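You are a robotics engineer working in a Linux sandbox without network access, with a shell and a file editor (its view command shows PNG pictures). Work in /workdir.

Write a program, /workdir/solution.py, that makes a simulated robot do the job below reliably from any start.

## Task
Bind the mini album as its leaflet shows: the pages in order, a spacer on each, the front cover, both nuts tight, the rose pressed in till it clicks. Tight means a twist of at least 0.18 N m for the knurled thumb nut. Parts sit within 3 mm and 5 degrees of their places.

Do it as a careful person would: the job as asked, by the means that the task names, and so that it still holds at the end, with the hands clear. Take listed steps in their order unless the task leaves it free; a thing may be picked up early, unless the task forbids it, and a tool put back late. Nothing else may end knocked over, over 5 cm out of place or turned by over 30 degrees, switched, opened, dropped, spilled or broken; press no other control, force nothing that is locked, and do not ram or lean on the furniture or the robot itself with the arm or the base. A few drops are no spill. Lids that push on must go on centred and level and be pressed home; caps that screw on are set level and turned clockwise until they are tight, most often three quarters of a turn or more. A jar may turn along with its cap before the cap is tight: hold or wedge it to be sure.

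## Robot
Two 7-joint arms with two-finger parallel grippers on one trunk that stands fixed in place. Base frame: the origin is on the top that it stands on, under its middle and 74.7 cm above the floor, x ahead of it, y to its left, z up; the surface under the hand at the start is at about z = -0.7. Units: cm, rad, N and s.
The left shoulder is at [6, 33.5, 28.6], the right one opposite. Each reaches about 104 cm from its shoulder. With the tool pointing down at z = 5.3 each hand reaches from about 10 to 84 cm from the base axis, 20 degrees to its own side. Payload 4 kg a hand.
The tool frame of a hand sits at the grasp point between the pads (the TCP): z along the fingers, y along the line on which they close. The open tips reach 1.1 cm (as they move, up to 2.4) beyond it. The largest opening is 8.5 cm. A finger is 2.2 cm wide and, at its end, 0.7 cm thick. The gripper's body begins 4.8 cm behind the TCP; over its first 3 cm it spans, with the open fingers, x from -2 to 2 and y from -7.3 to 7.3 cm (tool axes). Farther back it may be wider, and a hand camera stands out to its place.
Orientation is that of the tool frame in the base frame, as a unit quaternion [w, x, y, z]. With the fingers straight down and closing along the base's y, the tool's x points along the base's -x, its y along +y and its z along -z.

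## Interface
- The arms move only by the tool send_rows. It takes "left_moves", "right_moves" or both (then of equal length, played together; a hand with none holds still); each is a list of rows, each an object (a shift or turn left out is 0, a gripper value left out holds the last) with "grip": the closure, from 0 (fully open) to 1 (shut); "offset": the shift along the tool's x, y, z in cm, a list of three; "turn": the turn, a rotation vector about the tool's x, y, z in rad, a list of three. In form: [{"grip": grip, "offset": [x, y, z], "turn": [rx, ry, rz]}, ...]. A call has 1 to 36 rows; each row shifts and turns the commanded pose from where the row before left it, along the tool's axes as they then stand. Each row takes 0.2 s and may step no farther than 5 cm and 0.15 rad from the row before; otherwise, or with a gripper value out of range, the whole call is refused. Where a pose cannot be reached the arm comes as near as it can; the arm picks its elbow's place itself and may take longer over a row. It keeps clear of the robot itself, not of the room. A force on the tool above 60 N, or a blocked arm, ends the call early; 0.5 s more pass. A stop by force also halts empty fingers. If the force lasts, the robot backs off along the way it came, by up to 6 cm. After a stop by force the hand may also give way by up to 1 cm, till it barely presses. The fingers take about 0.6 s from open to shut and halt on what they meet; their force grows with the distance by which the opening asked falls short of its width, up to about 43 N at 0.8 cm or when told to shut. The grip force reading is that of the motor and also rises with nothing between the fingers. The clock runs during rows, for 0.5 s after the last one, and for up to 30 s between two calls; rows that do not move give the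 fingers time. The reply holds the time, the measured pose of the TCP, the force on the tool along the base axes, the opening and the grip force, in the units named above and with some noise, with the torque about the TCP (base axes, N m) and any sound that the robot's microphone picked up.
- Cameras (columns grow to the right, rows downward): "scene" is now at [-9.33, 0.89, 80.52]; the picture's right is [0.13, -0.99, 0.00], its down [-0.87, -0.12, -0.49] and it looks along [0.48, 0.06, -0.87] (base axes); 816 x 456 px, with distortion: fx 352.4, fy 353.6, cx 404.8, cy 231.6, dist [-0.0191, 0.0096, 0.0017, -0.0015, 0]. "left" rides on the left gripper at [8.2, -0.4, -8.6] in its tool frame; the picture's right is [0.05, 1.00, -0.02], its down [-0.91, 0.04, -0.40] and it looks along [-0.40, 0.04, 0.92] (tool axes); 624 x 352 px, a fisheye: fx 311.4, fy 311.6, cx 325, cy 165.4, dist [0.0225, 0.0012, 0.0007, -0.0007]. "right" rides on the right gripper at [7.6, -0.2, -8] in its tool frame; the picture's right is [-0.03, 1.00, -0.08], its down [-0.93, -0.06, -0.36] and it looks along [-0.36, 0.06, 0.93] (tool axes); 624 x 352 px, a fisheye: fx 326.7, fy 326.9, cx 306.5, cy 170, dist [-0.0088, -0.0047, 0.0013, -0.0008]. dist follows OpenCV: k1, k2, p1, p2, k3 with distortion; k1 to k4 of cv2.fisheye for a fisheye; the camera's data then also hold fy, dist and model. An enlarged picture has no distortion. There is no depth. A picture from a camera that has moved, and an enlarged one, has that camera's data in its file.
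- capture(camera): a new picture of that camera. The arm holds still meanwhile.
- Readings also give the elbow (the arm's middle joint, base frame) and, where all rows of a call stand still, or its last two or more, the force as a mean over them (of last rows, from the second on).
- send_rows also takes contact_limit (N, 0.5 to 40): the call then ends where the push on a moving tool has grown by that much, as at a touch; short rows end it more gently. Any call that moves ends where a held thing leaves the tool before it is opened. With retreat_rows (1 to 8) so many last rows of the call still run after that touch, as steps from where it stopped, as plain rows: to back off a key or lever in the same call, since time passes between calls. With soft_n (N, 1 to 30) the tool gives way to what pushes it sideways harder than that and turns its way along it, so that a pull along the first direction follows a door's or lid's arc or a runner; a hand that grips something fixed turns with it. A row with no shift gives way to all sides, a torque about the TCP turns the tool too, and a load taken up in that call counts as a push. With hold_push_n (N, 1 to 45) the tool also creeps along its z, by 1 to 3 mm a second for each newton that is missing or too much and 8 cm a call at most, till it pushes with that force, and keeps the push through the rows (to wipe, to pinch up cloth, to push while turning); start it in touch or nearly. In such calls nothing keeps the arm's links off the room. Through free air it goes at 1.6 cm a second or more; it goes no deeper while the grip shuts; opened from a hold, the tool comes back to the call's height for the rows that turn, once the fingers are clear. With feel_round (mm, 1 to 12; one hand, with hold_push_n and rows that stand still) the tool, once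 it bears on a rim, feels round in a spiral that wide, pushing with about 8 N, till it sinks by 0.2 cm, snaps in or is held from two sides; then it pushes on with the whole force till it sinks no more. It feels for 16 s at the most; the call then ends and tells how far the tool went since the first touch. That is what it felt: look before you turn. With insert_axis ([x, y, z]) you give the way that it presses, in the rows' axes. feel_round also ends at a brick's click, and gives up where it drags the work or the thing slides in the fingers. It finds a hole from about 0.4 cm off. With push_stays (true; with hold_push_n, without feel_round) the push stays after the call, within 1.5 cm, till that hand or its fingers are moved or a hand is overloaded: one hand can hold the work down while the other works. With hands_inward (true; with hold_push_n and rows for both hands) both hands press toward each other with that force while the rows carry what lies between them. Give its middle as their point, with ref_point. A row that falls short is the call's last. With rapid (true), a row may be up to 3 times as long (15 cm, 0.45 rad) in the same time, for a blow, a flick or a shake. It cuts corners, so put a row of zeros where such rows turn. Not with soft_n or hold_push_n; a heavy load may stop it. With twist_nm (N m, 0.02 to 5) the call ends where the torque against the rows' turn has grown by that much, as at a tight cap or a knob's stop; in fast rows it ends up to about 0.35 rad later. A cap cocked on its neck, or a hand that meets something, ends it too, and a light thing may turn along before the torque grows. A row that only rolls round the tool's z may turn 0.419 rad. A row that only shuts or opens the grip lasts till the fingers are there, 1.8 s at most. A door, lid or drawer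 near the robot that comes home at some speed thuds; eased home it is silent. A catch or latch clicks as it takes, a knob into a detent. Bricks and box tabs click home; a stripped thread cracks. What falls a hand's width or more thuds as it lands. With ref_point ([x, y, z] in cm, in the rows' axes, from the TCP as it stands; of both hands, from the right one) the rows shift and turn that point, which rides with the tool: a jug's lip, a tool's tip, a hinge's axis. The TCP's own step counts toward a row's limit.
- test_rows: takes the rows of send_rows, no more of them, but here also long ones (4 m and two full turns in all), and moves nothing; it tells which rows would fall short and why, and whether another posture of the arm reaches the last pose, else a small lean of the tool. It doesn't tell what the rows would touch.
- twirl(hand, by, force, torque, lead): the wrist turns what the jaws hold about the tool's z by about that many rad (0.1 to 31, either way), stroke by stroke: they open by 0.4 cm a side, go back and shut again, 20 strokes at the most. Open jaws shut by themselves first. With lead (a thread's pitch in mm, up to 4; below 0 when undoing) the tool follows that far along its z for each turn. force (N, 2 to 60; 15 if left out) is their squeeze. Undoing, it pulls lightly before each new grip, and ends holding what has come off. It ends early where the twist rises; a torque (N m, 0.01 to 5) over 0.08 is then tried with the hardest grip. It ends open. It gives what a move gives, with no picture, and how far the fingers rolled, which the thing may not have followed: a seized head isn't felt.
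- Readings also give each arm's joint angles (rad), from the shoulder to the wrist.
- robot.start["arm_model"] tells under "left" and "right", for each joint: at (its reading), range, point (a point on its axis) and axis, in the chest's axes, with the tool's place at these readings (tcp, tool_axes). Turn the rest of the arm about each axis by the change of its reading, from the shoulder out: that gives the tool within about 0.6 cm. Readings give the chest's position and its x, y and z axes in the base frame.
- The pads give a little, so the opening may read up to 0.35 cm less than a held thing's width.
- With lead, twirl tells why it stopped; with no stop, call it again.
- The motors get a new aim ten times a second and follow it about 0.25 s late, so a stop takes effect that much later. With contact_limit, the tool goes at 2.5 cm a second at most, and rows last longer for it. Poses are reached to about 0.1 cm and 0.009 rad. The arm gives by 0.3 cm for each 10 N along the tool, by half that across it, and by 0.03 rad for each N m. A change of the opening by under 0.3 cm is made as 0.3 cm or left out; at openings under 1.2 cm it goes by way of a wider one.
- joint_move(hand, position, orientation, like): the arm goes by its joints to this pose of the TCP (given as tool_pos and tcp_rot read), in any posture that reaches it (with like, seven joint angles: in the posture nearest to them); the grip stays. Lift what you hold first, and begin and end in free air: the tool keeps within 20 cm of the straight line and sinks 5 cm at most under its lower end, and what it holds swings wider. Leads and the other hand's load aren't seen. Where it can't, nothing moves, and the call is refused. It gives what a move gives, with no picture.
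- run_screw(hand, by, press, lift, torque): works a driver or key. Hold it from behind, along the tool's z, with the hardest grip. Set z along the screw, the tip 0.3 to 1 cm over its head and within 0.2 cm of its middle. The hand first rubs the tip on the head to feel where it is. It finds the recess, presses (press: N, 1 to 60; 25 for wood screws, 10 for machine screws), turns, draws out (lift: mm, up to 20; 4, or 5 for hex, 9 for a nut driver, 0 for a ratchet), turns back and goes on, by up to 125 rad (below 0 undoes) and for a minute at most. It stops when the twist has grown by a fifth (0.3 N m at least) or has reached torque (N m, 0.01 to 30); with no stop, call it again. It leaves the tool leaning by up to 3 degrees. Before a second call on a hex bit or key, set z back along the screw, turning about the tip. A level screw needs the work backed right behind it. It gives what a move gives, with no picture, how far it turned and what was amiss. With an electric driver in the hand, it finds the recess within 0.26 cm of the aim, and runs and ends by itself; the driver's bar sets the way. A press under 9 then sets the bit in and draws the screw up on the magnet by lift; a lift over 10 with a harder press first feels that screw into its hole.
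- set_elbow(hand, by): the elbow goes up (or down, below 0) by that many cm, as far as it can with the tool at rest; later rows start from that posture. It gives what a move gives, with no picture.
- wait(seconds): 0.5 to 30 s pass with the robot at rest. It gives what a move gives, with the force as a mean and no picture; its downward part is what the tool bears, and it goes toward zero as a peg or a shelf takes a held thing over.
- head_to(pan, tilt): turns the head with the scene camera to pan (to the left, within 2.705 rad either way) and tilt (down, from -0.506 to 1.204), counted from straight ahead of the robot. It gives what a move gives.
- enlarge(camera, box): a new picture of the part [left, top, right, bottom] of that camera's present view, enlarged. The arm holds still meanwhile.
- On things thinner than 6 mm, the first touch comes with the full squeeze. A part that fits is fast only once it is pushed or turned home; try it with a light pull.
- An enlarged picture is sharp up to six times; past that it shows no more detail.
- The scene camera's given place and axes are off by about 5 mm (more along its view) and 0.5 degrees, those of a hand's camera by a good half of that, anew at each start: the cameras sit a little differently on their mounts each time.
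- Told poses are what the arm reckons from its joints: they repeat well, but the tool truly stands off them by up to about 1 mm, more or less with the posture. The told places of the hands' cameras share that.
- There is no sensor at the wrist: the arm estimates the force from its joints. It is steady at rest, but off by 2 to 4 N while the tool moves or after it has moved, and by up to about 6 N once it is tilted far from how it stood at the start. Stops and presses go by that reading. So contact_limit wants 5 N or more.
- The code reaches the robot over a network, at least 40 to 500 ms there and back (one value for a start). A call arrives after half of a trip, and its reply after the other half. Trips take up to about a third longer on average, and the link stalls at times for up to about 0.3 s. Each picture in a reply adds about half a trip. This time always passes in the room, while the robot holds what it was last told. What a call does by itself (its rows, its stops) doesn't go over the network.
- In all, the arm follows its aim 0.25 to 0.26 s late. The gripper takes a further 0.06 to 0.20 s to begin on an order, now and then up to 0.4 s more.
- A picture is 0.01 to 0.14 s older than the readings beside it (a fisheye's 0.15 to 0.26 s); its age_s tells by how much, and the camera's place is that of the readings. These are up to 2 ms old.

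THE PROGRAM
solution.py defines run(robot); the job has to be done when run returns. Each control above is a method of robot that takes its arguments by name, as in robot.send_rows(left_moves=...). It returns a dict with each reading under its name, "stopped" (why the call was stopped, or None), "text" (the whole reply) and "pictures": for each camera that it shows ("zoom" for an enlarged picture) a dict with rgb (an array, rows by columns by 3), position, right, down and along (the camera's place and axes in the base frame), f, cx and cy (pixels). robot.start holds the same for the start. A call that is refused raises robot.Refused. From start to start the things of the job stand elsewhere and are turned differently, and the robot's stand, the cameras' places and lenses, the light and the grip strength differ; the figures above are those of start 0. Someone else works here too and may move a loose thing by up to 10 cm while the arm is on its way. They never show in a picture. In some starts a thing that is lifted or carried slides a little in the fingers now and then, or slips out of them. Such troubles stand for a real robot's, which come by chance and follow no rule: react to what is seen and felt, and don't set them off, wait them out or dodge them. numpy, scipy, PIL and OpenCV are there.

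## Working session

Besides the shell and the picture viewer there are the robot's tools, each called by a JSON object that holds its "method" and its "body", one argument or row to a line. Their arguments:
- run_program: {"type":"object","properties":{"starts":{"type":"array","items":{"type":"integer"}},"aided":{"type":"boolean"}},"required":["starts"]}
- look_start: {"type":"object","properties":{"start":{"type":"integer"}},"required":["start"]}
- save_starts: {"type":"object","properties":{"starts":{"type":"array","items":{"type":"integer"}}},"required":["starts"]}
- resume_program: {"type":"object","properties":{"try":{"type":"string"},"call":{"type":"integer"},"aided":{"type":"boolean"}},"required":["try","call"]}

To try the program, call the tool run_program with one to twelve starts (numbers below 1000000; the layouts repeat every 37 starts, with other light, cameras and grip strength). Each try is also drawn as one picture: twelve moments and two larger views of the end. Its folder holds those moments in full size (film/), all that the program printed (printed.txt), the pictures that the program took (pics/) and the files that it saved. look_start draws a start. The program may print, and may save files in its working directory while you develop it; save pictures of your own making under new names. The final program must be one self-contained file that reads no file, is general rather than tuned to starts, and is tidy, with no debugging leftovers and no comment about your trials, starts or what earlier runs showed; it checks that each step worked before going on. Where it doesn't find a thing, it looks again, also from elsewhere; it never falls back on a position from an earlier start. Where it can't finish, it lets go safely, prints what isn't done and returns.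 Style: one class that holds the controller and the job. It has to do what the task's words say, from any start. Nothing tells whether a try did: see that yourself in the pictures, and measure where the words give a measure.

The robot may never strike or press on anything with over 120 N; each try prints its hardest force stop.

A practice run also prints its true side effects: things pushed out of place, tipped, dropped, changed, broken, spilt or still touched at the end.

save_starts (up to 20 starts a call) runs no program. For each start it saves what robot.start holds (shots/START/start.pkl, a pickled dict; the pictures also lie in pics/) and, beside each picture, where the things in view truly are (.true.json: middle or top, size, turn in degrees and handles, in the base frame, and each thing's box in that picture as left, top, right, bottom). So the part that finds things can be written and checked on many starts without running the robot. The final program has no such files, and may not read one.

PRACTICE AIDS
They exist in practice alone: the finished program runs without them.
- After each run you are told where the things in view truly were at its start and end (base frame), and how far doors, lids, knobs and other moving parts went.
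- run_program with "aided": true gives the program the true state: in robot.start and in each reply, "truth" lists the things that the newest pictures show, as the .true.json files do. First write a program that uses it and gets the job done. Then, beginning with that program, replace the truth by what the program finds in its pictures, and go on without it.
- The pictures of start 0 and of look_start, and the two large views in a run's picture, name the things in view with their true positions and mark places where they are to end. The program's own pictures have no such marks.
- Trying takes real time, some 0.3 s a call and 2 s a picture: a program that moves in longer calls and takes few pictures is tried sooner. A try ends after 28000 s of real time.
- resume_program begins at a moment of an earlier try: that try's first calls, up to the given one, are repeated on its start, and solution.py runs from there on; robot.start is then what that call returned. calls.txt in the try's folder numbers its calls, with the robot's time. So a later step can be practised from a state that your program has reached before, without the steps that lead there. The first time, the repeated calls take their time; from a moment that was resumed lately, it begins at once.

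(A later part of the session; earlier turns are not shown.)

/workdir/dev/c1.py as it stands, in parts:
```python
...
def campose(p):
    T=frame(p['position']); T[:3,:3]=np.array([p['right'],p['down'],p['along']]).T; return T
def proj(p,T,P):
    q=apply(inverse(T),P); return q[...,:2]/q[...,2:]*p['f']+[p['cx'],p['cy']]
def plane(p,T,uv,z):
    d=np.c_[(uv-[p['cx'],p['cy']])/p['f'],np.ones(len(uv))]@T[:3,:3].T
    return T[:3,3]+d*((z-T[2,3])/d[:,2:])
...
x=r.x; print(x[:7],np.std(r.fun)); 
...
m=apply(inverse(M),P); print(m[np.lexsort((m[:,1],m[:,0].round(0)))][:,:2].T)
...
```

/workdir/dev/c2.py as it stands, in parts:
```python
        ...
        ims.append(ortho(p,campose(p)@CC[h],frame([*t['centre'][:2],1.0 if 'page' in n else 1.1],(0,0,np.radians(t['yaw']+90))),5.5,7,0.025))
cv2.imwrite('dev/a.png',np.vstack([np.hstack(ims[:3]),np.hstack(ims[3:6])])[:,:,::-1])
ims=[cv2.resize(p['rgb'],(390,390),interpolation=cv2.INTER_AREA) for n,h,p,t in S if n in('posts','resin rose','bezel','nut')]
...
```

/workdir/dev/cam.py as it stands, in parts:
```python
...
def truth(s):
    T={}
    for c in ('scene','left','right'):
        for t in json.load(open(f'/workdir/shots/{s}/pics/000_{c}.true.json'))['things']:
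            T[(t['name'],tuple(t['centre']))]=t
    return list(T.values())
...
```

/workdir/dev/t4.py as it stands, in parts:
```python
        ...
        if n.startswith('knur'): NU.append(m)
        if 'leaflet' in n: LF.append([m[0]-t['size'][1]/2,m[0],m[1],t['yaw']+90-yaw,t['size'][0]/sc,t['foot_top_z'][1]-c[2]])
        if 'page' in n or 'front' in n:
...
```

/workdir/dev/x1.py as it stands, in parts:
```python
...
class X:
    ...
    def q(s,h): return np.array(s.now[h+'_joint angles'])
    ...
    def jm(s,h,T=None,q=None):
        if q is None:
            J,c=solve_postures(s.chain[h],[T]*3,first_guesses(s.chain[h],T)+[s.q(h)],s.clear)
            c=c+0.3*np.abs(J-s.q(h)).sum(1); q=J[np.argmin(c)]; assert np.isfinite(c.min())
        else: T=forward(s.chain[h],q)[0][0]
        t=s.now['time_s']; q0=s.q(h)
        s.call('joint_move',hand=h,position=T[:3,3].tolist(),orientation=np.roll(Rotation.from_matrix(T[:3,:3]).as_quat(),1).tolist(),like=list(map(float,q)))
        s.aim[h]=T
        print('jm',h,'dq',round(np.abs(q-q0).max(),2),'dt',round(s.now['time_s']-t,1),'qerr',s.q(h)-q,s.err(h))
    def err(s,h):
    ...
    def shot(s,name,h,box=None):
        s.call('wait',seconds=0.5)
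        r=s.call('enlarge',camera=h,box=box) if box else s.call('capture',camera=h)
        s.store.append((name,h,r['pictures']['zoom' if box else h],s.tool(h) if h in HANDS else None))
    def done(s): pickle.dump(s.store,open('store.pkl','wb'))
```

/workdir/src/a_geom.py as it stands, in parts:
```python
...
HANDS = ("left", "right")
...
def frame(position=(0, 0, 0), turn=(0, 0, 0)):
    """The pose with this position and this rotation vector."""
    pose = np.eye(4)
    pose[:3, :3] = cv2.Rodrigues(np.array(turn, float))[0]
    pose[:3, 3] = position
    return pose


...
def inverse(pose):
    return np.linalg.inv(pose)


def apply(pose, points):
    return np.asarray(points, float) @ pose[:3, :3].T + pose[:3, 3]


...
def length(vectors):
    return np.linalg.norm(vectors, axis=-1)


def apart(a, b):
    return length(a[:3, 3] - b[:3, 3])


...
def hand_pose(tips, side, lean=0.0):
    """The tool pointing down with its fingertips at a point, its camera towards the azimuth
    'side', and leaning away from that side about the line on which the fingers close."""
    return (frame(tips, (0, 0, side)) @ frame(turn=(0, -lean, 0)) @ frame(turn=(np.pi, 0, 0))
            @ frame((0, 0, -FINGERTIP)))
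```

```bash
cd /workdir; cat > dev/c4.py <<'E'
import sys,time; sys.path.insert(0,'dev')
exec(open('dev/c1.py').read().split("cal=[")[0])
S7=pickle.load(open('runs/007_start0/store.pkl','rb'))
calL=[s[2] for s in S if s[0]=='cal']+[s[2] for s in S7 if s[0]=='posts']+[[s[2] for s in S if s[0].startswith('purple')][0]]
calR=[s[2] for s in S7 if s[0]=='cal']+[[s[2] for s in S if 'front' in s[0]][1]]
def gather(cal,C):
    obs=[];pts=[]
    for i,p in enumerate(cal):
        g=p['rgb'][...,0]
        n,lab,st,cen=cv2.connectedComponentsWithStats((g<140).astype(np.uint8))
        P=plane(p,campose(p)@C,cen,0.39); m=apply(inverse(M),P)
        ray=P-p['position']; dep=ray@p['along']
        area=st[:,4]*dep**3/p['f']**2/np.abs(ray[:,2])
        ok=(abs(m[:,0]+1.85)<3.7)&(m[:,1]>-5.6)&(m[:,1]<3.8)&(area>0.15)&(area<0.5)
        med=np.median(area[ok]); ok&=abs(area/med-1)<0.1
        for P_,uv in zip(P[ok],cen[ok]):
            d=[np.linalg.norm(P_-q) for q in pts]
            if d and min(d)<0.5: k=int(np.argmin(d))
            elif i==0: pts.append(P_); k=len(pts)-1
            else: continue
            obs.append((i,k,*uv))
    return np.array(obs),np.array(pts)
for nm,cal,C in(('L',calL,pickle.load(open('dev/C0.pkl','rb'))),('R',calR,pickle.load(open('dev/C0r.pkl','rb')))):
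  obs,pts=gather(cal,C); print(np.bincount(obs[:,0].astype(int)))
  for usef in (0,1):
    def res(x):
        C=frame(x[:3],x[3:6]); P=np.c_[x[11:].reshape(-1,2),np.full(len(pts),x[6])]; out=[]
        for i,p in enumerate(cal):
            o=obs[obs[:,0]==i]; q=apply(inverse(campose(p)@C),P[o[:,1].astype(int)]); n=q[:,:2]/q[:,2:]
            if usef:
                r=length(n)[:,None]; a=n/r*np.arctan(r); a=a*(1+x[7]+x[10]*(a*a).sum(1,keepdims=True))+x[8:10]; t=length(a)[:,None]; n=a/t*np.tan(t)
            out.append(n*p['f']+[p['cx'],p['cy']]-o[:,2:])
        return np.r_[np.concatenate(out).ravel(),x[7:11]*10]
    r=least_squares(res,np.r_[np.zeros(6),0.4,0,0,0,0,pts[:,:2].ravel()],loss='soft_l1',x_scale='jac')
    np.set_printoptions(precision=4)
    P=r.x[11:].reshape(-1,2); D=length(P[:,None]-P)+np.eye(len(P))*9
    print(nm,usef,r.x[:11],np.std(r.fun),np.median(np.abs(r.fun)),'pitch',D.min(1).mean())
E
python3 dev/c4.py
```

```text
[45 45 44 45 45 45 43 45 45 44 31 29 36]
L 0 [-0.1126 -0.3162  0.7982 -0.0053 -0.0005  0.0056  0.3713 -0.     -0.      0.     -0.    ] 0.2948901773204346 0.18962431207491193 pitch 1.2455851925404537
L 1 [-0.1043 -0.3203  0.8023 -0.0014 -0.0152  0.0073  0.3737  0.     -0.0142 -0.0041 -0.0002] 0.2892163714754048 0.17717844948172967 pitch 1.2454404063508244
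[45 45 45 45 45 20]
R 0 [ 0.1155 -0.1359  1.2867  0.0001 -0.0052  0.0192  0.3575  0.     -0.      0.      0.    ] 0.09034444734195289 0.06658378289954214 pitch 1.173384943370143
R 1 [ 0.1154 -0.1374  1.2954  0.0015 -0.0024  0.0189  0.3574 -0.0004  0.0028 -0.0014  0.0004] 0.09007200272567796 0.06590606251050701 pitch 1.1733592530240082
```

```bash
cd /workdir; sed -i "s/loss='soft_l1',x_scale='jac')/method='lm')/" dev/c4.py; python3 dev/c4.py
```

```text
[45 45 44 45 45 45 43 45 45 44 31 29 36]
L 0 [-0.1132 -0.3168  0.7988 -0.0053 -0.0005  0.0057  0.3703  0.      0.      0.      0.    ] 0.2942402860121514 0.1944415841027194 pitch 1.2454925841041287
L 1 [-0.1046 -0.3207  0.8001 -0.0017 -0.0145  0.0073  0.3722  0.0002 -0.0134 -0.0038 -0.0005] 0.2886924664775923 0.17979350394901417 pitch 1.2453659155467647
[45 45 45 45 45 20]
R 0 [ 0.1155 -0.1359  1.2867  0.0001 -0.0052  0.0192  0.3575  0.      0.      0.      0.    ] 0.0903440780507788 0.06661518042187708 pitch 1.1733878351631937
R 1 [ 0.1154 -0.1374  1.2955  0.0014 -0.0024  0.0189  0.3575 -0.0004  0.0027 -0.0014  0.0004] 0.09007154966407772 0.06596397323836811 pitch 1.1733619628956253
```

```bash
cd /workdir; sed -i "s/^        print('jm'/        0 and print('jm'/" dev/x1.py; cat src/a_geom.py src/b_arm.py dev/x1.py > solution.py; cat >> solution.py <<'E'
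def run(robot):
    x=X(robot)
    park={}
    for h in HANDS:
        park[h]=np.array([-0.3 if h=='left' else 0.,0,0,1.25,0,1.7,0]); x.jm(h,q=park[h])
    M=x.mat@frame((-1.85,0,0)); box=[140,2,488,350]
    for b in ([230,150,400,300],[330,150,500,320],[430,170,600,340]): x.shot('tile','scene',b)
    for h in HANDS:
        d=M[:3,3]-x.chain[h].points[1]; s0=np.arctan2(d[1],d[0])+1.3
        for ds,lean,sx,sy,z in [(-1.2,0,0,0,10),(0,0,2,6,12),(0,0,-3,-6,12),(0,0,-5,3,18),(0,0,4,-3,18),(0,0.3,0,0,9),(0,-0.25,0,0,10),(1.2,0,0,0,10)]:
            c=apply(frame(M[:3,3],(0,0,s0+ds)),[sx-z*np.tan(lean),sy,z])
            x.jm(h,hand_pose(c,s0+ds,lean)); x.shot('cal',h,box)
        x.jm(h,q=park[h])
    x.done()
E
```

```text
(no output)
```

{"method": "run_program", "body": {
  "starts": [0],
  "aided": true
}}

```text
start 0: the program ran to its end; ended at 113 s after 58 calls; force stops 0; side effects: none; picture: runs/008_start0/film.png
truly, at the start (base frame, cm): red album page middle [33.1, 42.1, 1.3], turned -99.0 degrees; spine spacer middle [36.1, -20.2, 0.5], turned 79.0 degrees; orange album page middle [43.5, 24.5, 1.3], turned -99.0 degrees; spine spacer middle [35.8, -27.9, 0.5], turned 79.0 degrees; green album page middle [37.9, -11.1, 1.3], turned -99.0 degrees; spine spacer middle [33.7, -32.8, 0.5], turned 82.0 degrees; blue album page middle [45.9, 40.0, 1.3], turned -99.0 degrees; spine spacer middle [24.8, -20.4, 0.5], turned -108.0 degrees; purple album page middle [30.7, 26.5, 1.3], turned -99.0 degrees; spine spacer middle [23.6, -25.6, 0.5], turned 88.0 degrees; album front cover middle [25.1, -9.6, 1.4], turned -90.0 degrees; knurled thumb nut middle [25.1, -33.1, 0.6], turned -128.0 degrees; knurled thumb nut middle [20.2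, -30.5, 0.6], turned 24.0 degrees; resin rose middle [44.5, 12.7, 1.0], turned -99.0 degrees; light box leaflet middle [57.1, -18.6, 13.3], turned -99.0 degrees; album leaflet middle [63.4, 27.2, 13.3], turned -99.0 degrees
truly, at the end (base frame, cm): red album page middle [33.1, 42.1, 1.3], turned -99.0 degrees; spine spacer middle [36.1, -20.2, 0.5], turned 79.0 degrees; orange album page middle [43.5, 24.5, 1.3], turned -99.0 degrees; spine spacer middle [35.8, -27.9, 0.5], turned 79.0 degrees; green album page middle [37.9, -11.1, 1.3], turned -99.0 degrees; spine spacer middle [33.7, -32.8, 0.5], turned 82.0 degrees; blue album page middle [45.9, 40.0, 1.3], turned -99.0 degrees; spine spacer middle [24.8, -20.4, 0.5], turned -108.0 degrees; purple album page middle [30.7, 26.5, 1.3], turned -99.0 degrees; spine spacer middle [23.6, -25.6, 0.5], turned 88.0 degrees; album front cover middle [25.1, -9.6, 1.4], turned -90.0 degrees; knurled thumb nut middle [25.1, -33.1, 0.6], turned -128.0 degrees; knurled thumb nut middle [20.2, -30.5, 0.6], turned 24.0 degrees; resin rose middle [44.5, 12.7, 1.0], turned -99.0 degrees
```

```bash
cd /workdir; python3 - <<'E'
s=open('dev/c4.py').read()
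a=s.index('calL=');b=s.index('def gather')
s=s[:a]+"S8=pickle.load(open('runs/008_start0/store.pkl','rb'))\ncalL=[s[2] for s in S8 if s[1]=='left'];calR=[s[2] for s in S8 if s[1]=='right']\n"+s[b:]
s=s.replace("pickle.load(open('dev/C0.pkl','rb'))","frame((-0.1,-0.2,0.5))").replace("pickle.load(open('dev/C0r.pkl','rb'))","frame((0,-0.1,0))").replace("for usef in (0,1)","for usef in (0,)")
s+="""
  pickle.dump(frame(r.x[:3],r.x[3:6]),open(f'dev/C{nm}.pkl','wb'))
  C=frame(r.x[:3],r.x[3:6]); P=np.c_[P,np.full(len(P),r.x[6])]
  for i,p in enumerate(cal):
    o=obs[obs[:,0]==i]
    rr=least_squares(lambda y:(proj(p,campose(p)@C,P[o[:,1].astype(int)]+y)-o[:,2:]).ravel(),np.zeros(3))
    print(i,rr.x,np.std(rr.fun).round(2))
  A=frame([32.5,8.0,0.1],(0,0,np.radians(-9.2))); m=apply(inverse(A),P); print(m[np.lexsort((m[:,1],m[:,0].round(0)))][[0,1,6,7,8,14,-1]])
"""
open('dev/c5.py','w').write(s)
E
python3 dev/c5.py
```

```text
[45 44 45 45 45 45 44 43]
L 0 [-0.1035 -0.3146  0.6979 -0.0056 -0.0008  0.0056  0.3489  0.      0.      0.      0.    ] 0.1797375272801777 0.12260869029454113 pitch 1.250668374543189
0 [0.005  0.0087 0.0079] 0.06
1 [ 0.0027 -0.004   0.0004] 0.07
2 [-0.0013  0.0038 -0.0217] 0.06
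3 [-0.0087  0.0011 -0.025 ] 0.07
4 [ 0.0109 -0.003  -0.0012] 0.08
5 [ 0.0066 -0.0213 -0.0033] 0.06
6 [0.0019 0.012  0.0217] 0.07
7 [-0.0103  0.0137  0.0132] 0.06
[[-3.151  -5.3361  0.2489]
 [-3.1566 -4.0846  0.2489]
 [-3.1756  2.1777  0.2489]
 [-3.1758  3.4248  0.2489]
 [-1.9111 -4.7053  0.2489]
 [-1.9379  2.806   0.2489]
 [ 3.0784  2.8249  0.2489]]
[45 45 45 45 45 45 44 45]
R 0 [ 0.0308 -0.1319 -0.0236 -0.0004  0.0019  0.0037  0.386   0.      0.      0.      0.    ] 0.14482573838168983 0.11390196129923424 pitch 1.2467362406259532
0 [-0.0038  0.0086  0.0138] 0.06
1 [-0.0161  0.0072  0.0216] 0.08
2 [-0.0102 -0.0074 -0.0228] 0.07
3 [ 0.0023 -0.0079  0.0142] 0.07
4 [0.001  0.0092 0.0012] 0.08
5 [ 0.0087 -0.0018 -0.011 ] 0.06
6 [ 0.0174 -0.0056 -0.007 ] 0.07
7 [-0.0065 -0.0049  0.0014] 0.06
[[-3.1475 -5.3032  0.286 ]
 [-3.1553 -4.0563  0.286 ]
 [-3.1847  2.1824  0.286 ]
 [-3.1914  3.4286  0.286 ]
 [-1.9153 -4.6742  0.286 ]
 [-1.952   2.8111  0.286 ]
 [ 3.0491  2.8341  0.286 ]]
```

```bash
cd /workdir; cat > src/c_see.py <<'E'
# ---------------------------------------------------------------- pictures

def view_of(picture, correction=np.eye(4)):
    """A picture with its camera's pose; 'correction' is the camera's true seat in its told one."""
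    pose = frame(picture["position"])
    pose[:3, :3] = np.array([picture["right"], picture["down"], picture["along"]]).T
    return SimpleNamespace(rgb=picture["rgb"].astype(np.float32), told=pose, pose=pose @ correction,
                           focal=np.array([picture["f"], picture.get("fy", picture["f"])]),
                           centre=np.array([picture["cx"], picture["cy"]]),
                           model=picture.get("model"), dist=picture.get("dist"))


def project(view, points):
    x, y, z = np.moveaxis(apply(inverse(view.pose), points), -1, 0)
    if view.model == "fisheye":
        radius = np.hypot(x, y) + 1e-9
        angle = np.arctan2(radius, z)
        gain = angle * np.polyval([*view.dist[::-1], 1], angle ** 2) / radius
        u, v = x * gain, y * gain
    else:
        u, v = x / np.maximum(z, 0.1), y / np.maximum(z, 0.1)
    if view.model == "radial":
        k1, k2, p1, p2, k3 = view.dist
        r2 = np.minimum(u * u + v * v, 4)
        gain = np.polyval([k3, k2, k1, 1], r2)
        u, v = (u * gain + 2 * p1 * u * v + p2 * (r2 + 2 * u * u),
                v * gain + 2 * p2 * u * v + p1 * (r2 + 2 * v * v))
    return np.stack([u, v], -1) * view.focal + view.centre


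def in_picture(view, pixels):
    return ((pixels > 2) & (pixels < np.array(view.rgb.shape[1::-1]) - 3)).all(-1)


def sample(image, pixels):
    """The colours at a two-dimensional array of pixel places."""
    pixels = np.clip(pixels, -1e4, 1e4).astype(np.float32)
    return cv2.remap(image, pixels, None, cv2.INTER_LINEAR, borderMode=cv2.BORDER_REPLICATE)


def flattened(view, plane, half, cell):
    """The xy plane of a pose as seen square on; rows run along its x, columns along its y."""
    counts = np.ceil(np.broadcast_to(half, 2) / cell).astype(int)
    grid = np.mgrid[-counts[0]:counts[0] + 1, -counts[1]:counts[1] + 1, :1][..., 0] * cell
    pixels_a_cell = cell * view.focal[0] / apart(view.pose, plane)
    smooth = cv2.GaussianBlur(view.rgb, (0, 0), max(0.5, 0.4 * pixels_a_cell))
    return sample(smooth, project(view, apply(plane, np.moveaxis(grid, 0, -1))))


def hue_and_saturation(rgb):
    hsv = cv2.cvtColor(np.asarray(rgb, np.float32).reshape(1, -1, 3) / 255, cv2.COLOR_RGB2HSV)
    return hsv[..., 0].reshape(np.shape(rgb)[:-1]), hsv[..., 1].reshape(np.shape(rgb)[:-1])


def find_edges(view, pose, edges, span):
    """Looks across each drawn edge, 'span' cm either way, for the picture's own edge.

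    Gives its pixel, the direction across it, and its strength (0 where there is none)."""
    points = apply(pose, edges[:, :3])
    pixels = project(view, points)
    along = project(view, apply(pose, edges[:, :3] + 0.01 * edges[:, 3:6])) - pixels
    across = along[:, ::-1] * [1, -1] / (length(along)[:, None] + 1e-12)
    reach = max(2.5, span * view.focal[0] / np.median(length(points - view.pose[:3, 3])))
    offsets = np.arange(-np.ceil(reach) - 1.5, np.ceil(reach) + 1.6, 0.5)
    profiles = sample(cv2.GaussianBlur(view.rgb, (0, 0), 0.8),
                      pixels[:, None] + offsets[:, None] * across[:, None])
    slopes = (profiles[:, 2:] - profiles[:, :-2]) / (profiles.mean((1, 2), keepdims=True) + 30)
    offsets = offsets[1:-1]
    strength = length(slopes) * (slopes.sum(2) * edges[:, 6:] >= 0)
    before, here, after = strength[:, :-2], strength[:, 1:-1], strength[:, 2:]
    peaks = (here >= before) & (here > after) & (here > 0.025)
    best = np.argmax(peaks * np.sqrt(here) * np.exp(-(offsets[1:-1] / reach) ** 2), 1)
    before, here, after, peak = (a[np.arange(len(best)), best] for a in (before, here, after, peaks))
    offset = offsets[best + 1] + peak * 0.25 * (after - before) / (np.abs(2 * here - before - after) + 1e-9)
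    return pixels + offset[:, None] * across, across, here * peak * in_picture(view, pixels)


E
cat > src/d_draw.py <<'E'
# ---------------------------------------------------------------- drawings of the parts
# An edge point is a row of: its place, the edge's direction, and on which side the surface is
# brighter when seen from above (1: to the left, -1: to the right, 0: either).

def line(start, end, bright=0, step=0.3):
    start, end = np.array(start, float), np.array(end, float)
    count = max(2, int(length(end - start) / step))
    points = start + (np.arange(count)[:, None] + 0.5) / count * (end - start)
    return np.hstack([points, np.tile([*(end - start) / length(end - start), bright], (count, 1))])


def ring(middle, radius, count, bright=0):
    angles = np.linspace(0, 2 * np.pi, count, endpoint=False)
    outward = np.stack([np.cos(angles), np.sin(angles), 0 * angles], 1)
    return np.hstack([middle + radius * outward, np.cross([0, 0, 1], outward), np.full((count, 1), bright)])


def oblong(x0, x1, y0, y1, z, bright=0, corner=0.1):
    return np.vstack([line((x0 + corner, y0, z), (x1 - corner, y0, z), bright),
                      line((x1, y0 + corner, z), (x1, y1 - corner, z), bright),
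                      line((x1 - corner, y1, z), (x0 + corner, y1, z), bright),
                      line((x0, y1 - corner, z), (x0, y0 + corner, z), bright)])


def facing(edges, eye):
    """Which points of an outline lie on a wall that is turned towards the eye."""
    return (np.cross(edges[:, 3:6], [0, 0, 1]) * (eye - edges[:, :3])).sum(1) > 0


def flanks(middle, radius, z0, z1, eye, step):
    """The two upright outlines of a standing cylinder."""
    towards = eye[:2] - middle[:2]
    half = np.arccos(radius / max(length(towards), radius))
    angles = np.arctan2(towards[1], towards[0]) + np.array([half, -half])
    feet = middle[:2] + radius * np.stack([np.cos(angles), np.sin(angles)], 1)
    return np.vstack([line((*foot, z0), (*foot, z1), step=step) for foot in feet])


def not_behind(edges, middle, radius, top, eye):
    """The edge points that a standing cylinder doesn't hide."""
    rays = eye - edges[:, :3]
    shares = np.clip((top - edges[:, 2]) / rays[:, 2], 0, 1)
    nearest = ((middle[:2] - edges[:, :2]) * rays[:, :2]).sum(1) / (length(rays[:, :2]) ** 2 + 1e-9)
    passing = edges[:, :2] + np.clip(nearest, 0, shares)[:, None] * rays[:, :2]
    return edges[length(passing - middle[:2]) > radius]


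E
cat > dev/dims.py <<'E'
import sys,time; sys.path.insert(0,'dev')
from cam import truth,start,pickle
exec(''.join(open(f'src/{f}.py').read() for f in('a_geom','b_arm','c_see','d_draw')))
np.set_printoptions(precision=3,suppress=True,linewidth=150)
CC={'left':pickle.load(open('dev/CL.pkl','rb')),'right':pickle.load(open('dev/CR.pkl','rb'))}
S=sum([pickle.load(open(f'runs/00{i}_start0/store.pkl','rb')) for i in (6,7,8)],[])
def views(name): return [view_of(p,CC[h]) for n,h,p,t in S if n==name]
TT=truth(0)
def tp(name,k=0):
    t=[t for t in TT if t['name']==name][k]
    return frame([*t['centre'][:2],t['foot_top_z'][0]],(0,0,np.radians(t['yaw']+90)))
def fitdims(draw,dims,groups,fixed=(),spans=(0.3,0.15,0.06,0.04),out=None,yaw=True):
    """groups: list of (pose,[views]); each pose level with x,y,z,yaw free"""
    keys=[k for k in dims if k not in fixed]; x=np.r_[[dims[k] for k in keys],np.zeros(4*len(groups)),np.zeros(3*sum(len(g[1]) for g in groups))]; x0=x.copy()
    def unpack(x):
        d=SimpleNamespace(**{**dims,**dict(zip(keys,x))}); r=x[len(keys):]; j=4*len(groups); L=[]
        for i,(P,vs) in enumerate(groups):
            for v in vs:
                L.append((frame(r[j:j+3])@P@frame(r[4*i:4*i+3],(0,0,r[4*i+3]*yaw)),v)); j+=3
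        return d,L
    for span in spans:
        d,L=unpack(x); data=[]
        for P,v in L:
            eye=apply(inverse(P),v.pose[:3,3]); e=draw(d,eye)
            J=[]
            for k in keys:
                e2=draw(SimpleNamespace(**{**vars(d),k:getattr(d,k)+1e-7}),eye); J.append((e2-e)[:,:3]/1e-7)
            data.append((e,np.array(J),*find_edges(v,P,e,span)))
        xs=x.copy()
        def res(x):
            d,L=unpack(x); o=[]
            for (P,v),(e,J,px,n,s) in zip(L,data):
                pts=e[:,:3]+np.tensordot((x-xs)[:len(keys)],J,1)
                o.append(((project(v,apply(P,pts))-px)*n).sum(1)*(s>0))
            m=len(keys)+4*len(groups)
            return np.r_[np.concatenate(o),(x-x0)[:m]*0.3,np.repeat(x[m:]*10,10)]
        r=least_squares(res,x,loss='cauchy',f_scale=max(0.4,span*8)); x=r.x
    print({k:round(float(v),3) for k,v in zip(keys,x)},'med',np.median(np.abs(r.fun[r.fun!=0])).round(2))
    print([apply(P,x[len(keys)+4*i:][:3]) for i,(P,_) in enumerate(groups)], 'max view shift',np.abs(x[len(keys)+4*len(groups):]).max().round(3))
    ims=[]
    d,L=unpack(x)
    for (P,v) in L:
        e=draw(d,apply(inverse(P),v.pose[:3,3])); uv=project(v,apply(P,e[:,:3])); lo=np.maximum(0,uv.min(0)-10).astype(int); w=int((uv.max(0)+10-lo).max()); k=480/w
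        im=cv2.warpAffine(v.rgb,np.array([[k,0,-k*lo[0]],[0,k,-k*lo[1]]]),(480,480),flags=cv2.INTER_CUBIC).clip(0,255).astype(np.uint8)
        for q in (uv-lo)*k: cv2.circle(im,(int(q[0]*16),int(q[1]*16)),14,(0,255,255),-1,cv2.LINE_AA,4)
        ims.append(im)
    return ims
A=np.array
def page(d,eye):
    o=oblong(-d.hx,d.hx,d.y0,d.y1,0); h=np.vstack([ring(A([s*d.hole,0,0]),d.r,16) for s in(1,-1)])
    e=np.vstack([o[~facing(o,eye)],h[facing(h,eye)],oblong(d.lx0,d.lx1,d.ly0,d.ly1,0,1,0.35),oblong(d.px0,d.px1,d.py0,d.py1,0,1)]+[ring(A([d.dx,d.dy+d.dp*i,0]),d.dr,8,1) for i in range(4)])
    return not_behind(e,A([0,-5.5]),1.9,0.8,eye)
def green(d,eye): return np.vstack([page(d,eye),ring(A([d.bx,d.by,d.bz]),d.br,40)])
PD=dict(hx=4.9,y0=-11.45,y1=1.12,hole=3.25,r=.34,lx0=2.67,lx1=4.2,ly0=-10.83,ly1=-2.22,px0=-4.05,px1=2.15,py0=-10.83,py1=-6.52,dx=-3.47,dy=-2.67,dp=-.837,dr=.25)
def cover(d,eye):
    o=oblong(-d.hx,d.hx,d.y0,d.y1,0); h=np.vstack([ring(A([s*d.hole,0,0]),d.r,16) for s in(1,-1)])
    e=np.vstack([o[~facing(o,eye)],h[facing(h,eye)],oblong(d.gx0-d.w,d.gx1+d.w,d.gy0-d.w,d.gy1+d.w,0,1,.4),oblong(d.gx0+d.w,d.gx1-d.w,d.gy0+d.w,d.gy1-d.w,0,-1,.4)])
    return np.vstack([e,ring(A([d.bx,d.by,d.bz]),d.ro,40),ring(A([d.bx,d.by,d.bz]),d.ri,40)])
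def spacer(d,eye): return np.vstack([oblong(-d.hx,d.hx,d.y0,d.y1,0)]+[ring(A([s*d.hole,0,0]),d.r,16,-1) for s in(1,-1)])
def album(d,eye):
    e=[oblong(d.x0,d.x1,d.y0,d.y1,0,1)]+[ring(A([d.dx+i*d.p,d.dy+(j+0.5*(i%2))*d.p,0]),d.dr,8,-1) for i in range(6) for j in range(8-i%2)]
    e=np.vstack(e)
    for s in(1,-1): e=not_behind(e,A([s*3.25,0]),0.4,6.4,eye)
    return np.vstack([e]+[np.vstack([ring(A([s*d.hole,0,d.top]),d.rt,16,1),flanks(A([s*d.hole,0]),d.rp,2,6.1,eye,0.1)]) for s in(1,-1)])
def nut(d,eye):
    b=ring(A([0,0,-d.h]),d.rb,40)
    return np.vstack([ring(A([0,0,0]),d.r,40),ring(A([0,0,0]),d.ri,24,-1),b[facing(b,eye)],flanks(A([0,0]),d.rb,-0.9,-0.15,eye,0.1)])
def rose(d,eye):
    b=ring(A([0,0,0]),d.r,60); t=ring(A([0,0,d.h]),d.rt,60)
    return np.vstack([b[facing(b,eye)],t[~facing(t,eye)],flanks(A([0,0]),d.r,0,1.2,eye,0.1)])
if __name__=='__main__':
    ims=[]
    ims+=fitdims(page,PD,[(tp(n+' album page')@frame((0,5.15,0.2)),views(n+' album page')) for n in('red','orange','green','blue','purple')])[2:3]
    fitdims(green,dict(PD,bx=0,by=-5.4,bz=0.8,br=1.45),[(tp(n+' album page')@frame((0,5.15,0.2)),views(n+' album page')) for n in('green',)])
    n='album front cover'
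    ims+=fitdims(cover,dict(hx=5.2,y0=-11.75,y1=1.4,hole=3.25,r=.34,gx0=-4.46,gx1=4.44,gy0=-11,gy1=-2.1,w=.04,bx=-0.8,by=-6.5,bz=0.9,ro=1.85,ri=1.53),[(tp(n)@frame((0,5.15,0.3)),views(n)+views('bezel'))])[2:3]
    sv=views('spine spacer')
    ims+=fitdims(spacer,dict(hx=4.9,y0=-1,y1=1,hole=3.25,r=.34),[(tp('spine spacer',0)@frame((0,0,.8)),sv[:2]+sv[-4:-2]),(tp('spine spacer',1)@frame((0,0,.8)),sv[4:6]+sv[-2:])])[:1]
    ims+=fitdims(album,dict(x0=-4.65,x1=4.65,y0=-11.2,y1=-1.1,dx=-3.17,dy=-10.5,p=1.25,dr=.3,hole=3.25,top=6.4,rt=.16,rp=.24),[(frame([32.5,8.0,0.38],(0,0,np.radians(-9)))@frame((0,5.15,0)),views('posts')+views('cal')[-16::2])])[2:3]
    ims+=fitdims(nut,dict(h=1.1,rb=1.15,r=1.13,ri=.28),[(tp('knurled thumb nut',0)@frame((0,0,1.1)),views('nut')+views('knurled thumb nut')[1:]),(tp('knurled thumb nut',1)@frame((0,0,1.1)),views('nut2')+views('knurled thumb nut'))],yaw=False)[1:3]
    ims+=fitdims(rose,dict(r=1.49,h=1.45,rt=1.45),[(tp('resin rose'),views('resin rose'))],yaw=False)[2:4]
    cv2.imwrite('dev/a.png',np.vstack([np.hstack(ims[:4]),np.hstack(ims[4:8])])[:,:,::-1])
E
time python3 dev/dims.py
```

```text
Traceback (most recent call last):
  File "/workdir/dev/dims.py", line 73, in <module>
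    ims+=fitdims(page,PD,[(tp(n+' album page')@frame((0,5.15,0.2)),views(n+' album page')) for n in('red','orange','green','blue','purple')])[2:3]
         ~~~~~~~^^^^^^^^^^^^^^^^^^^^^^^^^^^^^^^^^^^^^^^^^^^^^^^^^^^^^^^^^^^^^^^^^^^^^^^^^^^^^^^^^^^^^^^^^^^^^^^^^^^^^^^^^^^^^^^^^^^^^^^^^^^^^
  File "/workdir/dev/dims.py", line 27, in fitdims
    e2=draw(SimpleNamespace(**{**vars(d),k:getattr(d,k)+1e-7}),eye); J.append((e2-e)[:,:3]/1e-7)
                                                                               ~~^~
ValueError: operands could not be broadcast together with shapes (269,7) (271,7) 

real	0m0.464s
user	0m0.459s
sys	0m0.168s
```

View /workdir/dev/a.png

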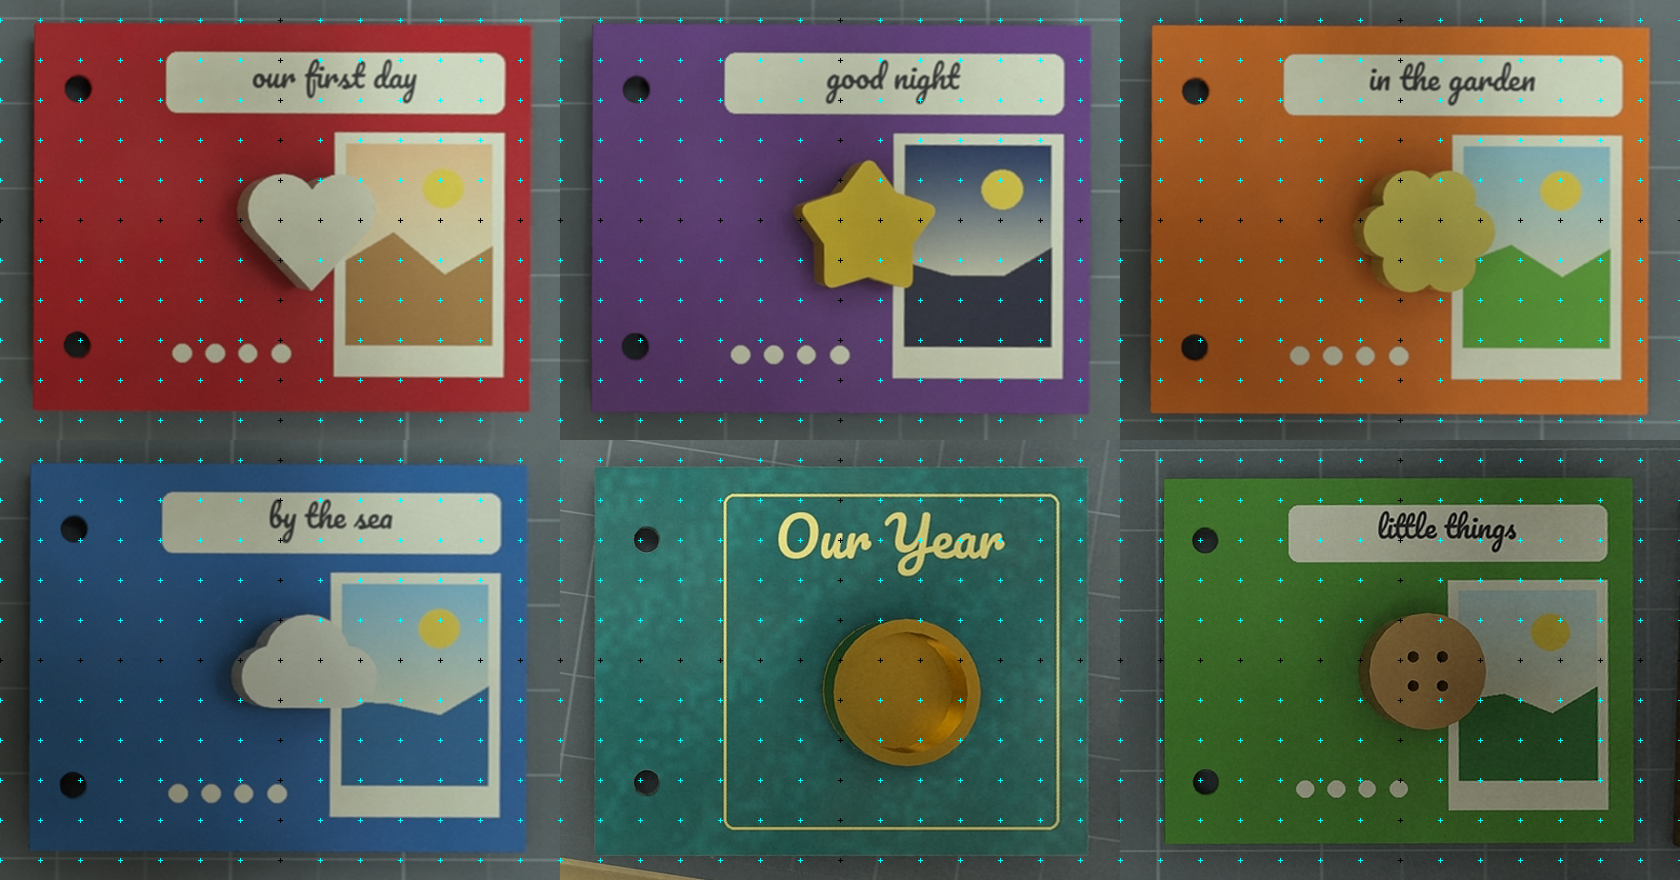

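```bash
cd /workdir; sed -i 's|count = max(2, int(length(end - start) / step))|count = max(2, int(length(end - start) / step + 0.43))|' src/d_draw.py; time python3 dev/dims.py
```

```text
{'hx': 4.885, 'y0': -11.456, 'y1': 1.101, 'hole': 3.235, 'r': 0.343, 'lx0': 2.636, 'lx1': 4.176, 'ly0': -10.779, 'ly1': -2.218, 'px0': -4.009, 'px1': 2.161, 'py0': -10.777, 'py1': -6.479, 'dx': -3.424, 'dy': -2.651, 'dp': -0.832, 'dr': 0.235} med 0.09
[array([33.962, 47.173,  0.986]), array([44.314, 29.64 ,  0.99 ]), array([38.699, -6.035,  0.956]), array([46.76 , 45.171,  0.973]), array([31.532, 31.627,  0.98 ])] max view shift 0.028
{'hx': 4.872, 'y0': -11.425, 'y1': 1.09, 'hole': 3.229, 'r': 0.351, 'lx0': 2.64, 'lx1': 4.165, 'ly0': -10.753, 'ly1': -2.222, 'px0': -3.991, 'px1': 2.153, 'py0': -10.749, 'py1': -6.474, 'dx': -3.413, 'dy': -2.648, 'dp': -0.83, 'dr': 0.23, 'bx': -0.274, 'by': -5.544, 'bz': 0.787, 'br': 1.472} med 0.08
[array([38.691, -6.028,  1.006])] max view shift 0.019
{'hx': 5.151, 'y0': -11.689, 'y1': 1.366, 'hole': 3.222, 'r': 0.342, 'gx0': -4.415, 'gx1': 4.395, 'gy0': -10.891, 'gy1': -2.071, 'w': 0.041, 'bx': -0.738, 'by': -6.465, 'bz': 0.814, 'ro': 1.843, 'ri': 1.52} med 0.14
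[array([25.074, -4.484,  1.182])] max view shift 0.026
{'hx': 4.887, 'y0': -1.009, 'y1': 1.012, 'hole': 3.232, 'r': 0.347} med 0.07
[array([ 36.098, -20.249,   0.874]), array([ 35.789, -27.914,   0.884])] max view shift 0.021
{'x0': -4.64, 'x1': 4.638, 'y0': -11.214, 'y1': -1.198, 'dx': -3.164, 'dy': -10.453, 'p': 1.251, 'dr': 0.302, 'hole': 3.243, 'top': 6.32, 'rt': 0.185, 'rp': 0.272} med 0.16
[array([33.305, 13.078,  0.379])] max view shift 0.064
{'h': 0.859, 'rb': 1.175, 'r': 1.2, 'ri': 0.308} med 0.23
[array([ 25.024, -33.096,   1.205]), array([ 20.21 , -30.542,   1.22 ])] max view shift 0.03
{'r': 1.479, 'h': 1.36, 'rt': 1.432} med 0.17
[array([44.46 , 12.659,  0.163])] max view shift 0.03
real	0m9.706s
user	0m15.847s
sys	0m0.316s
```

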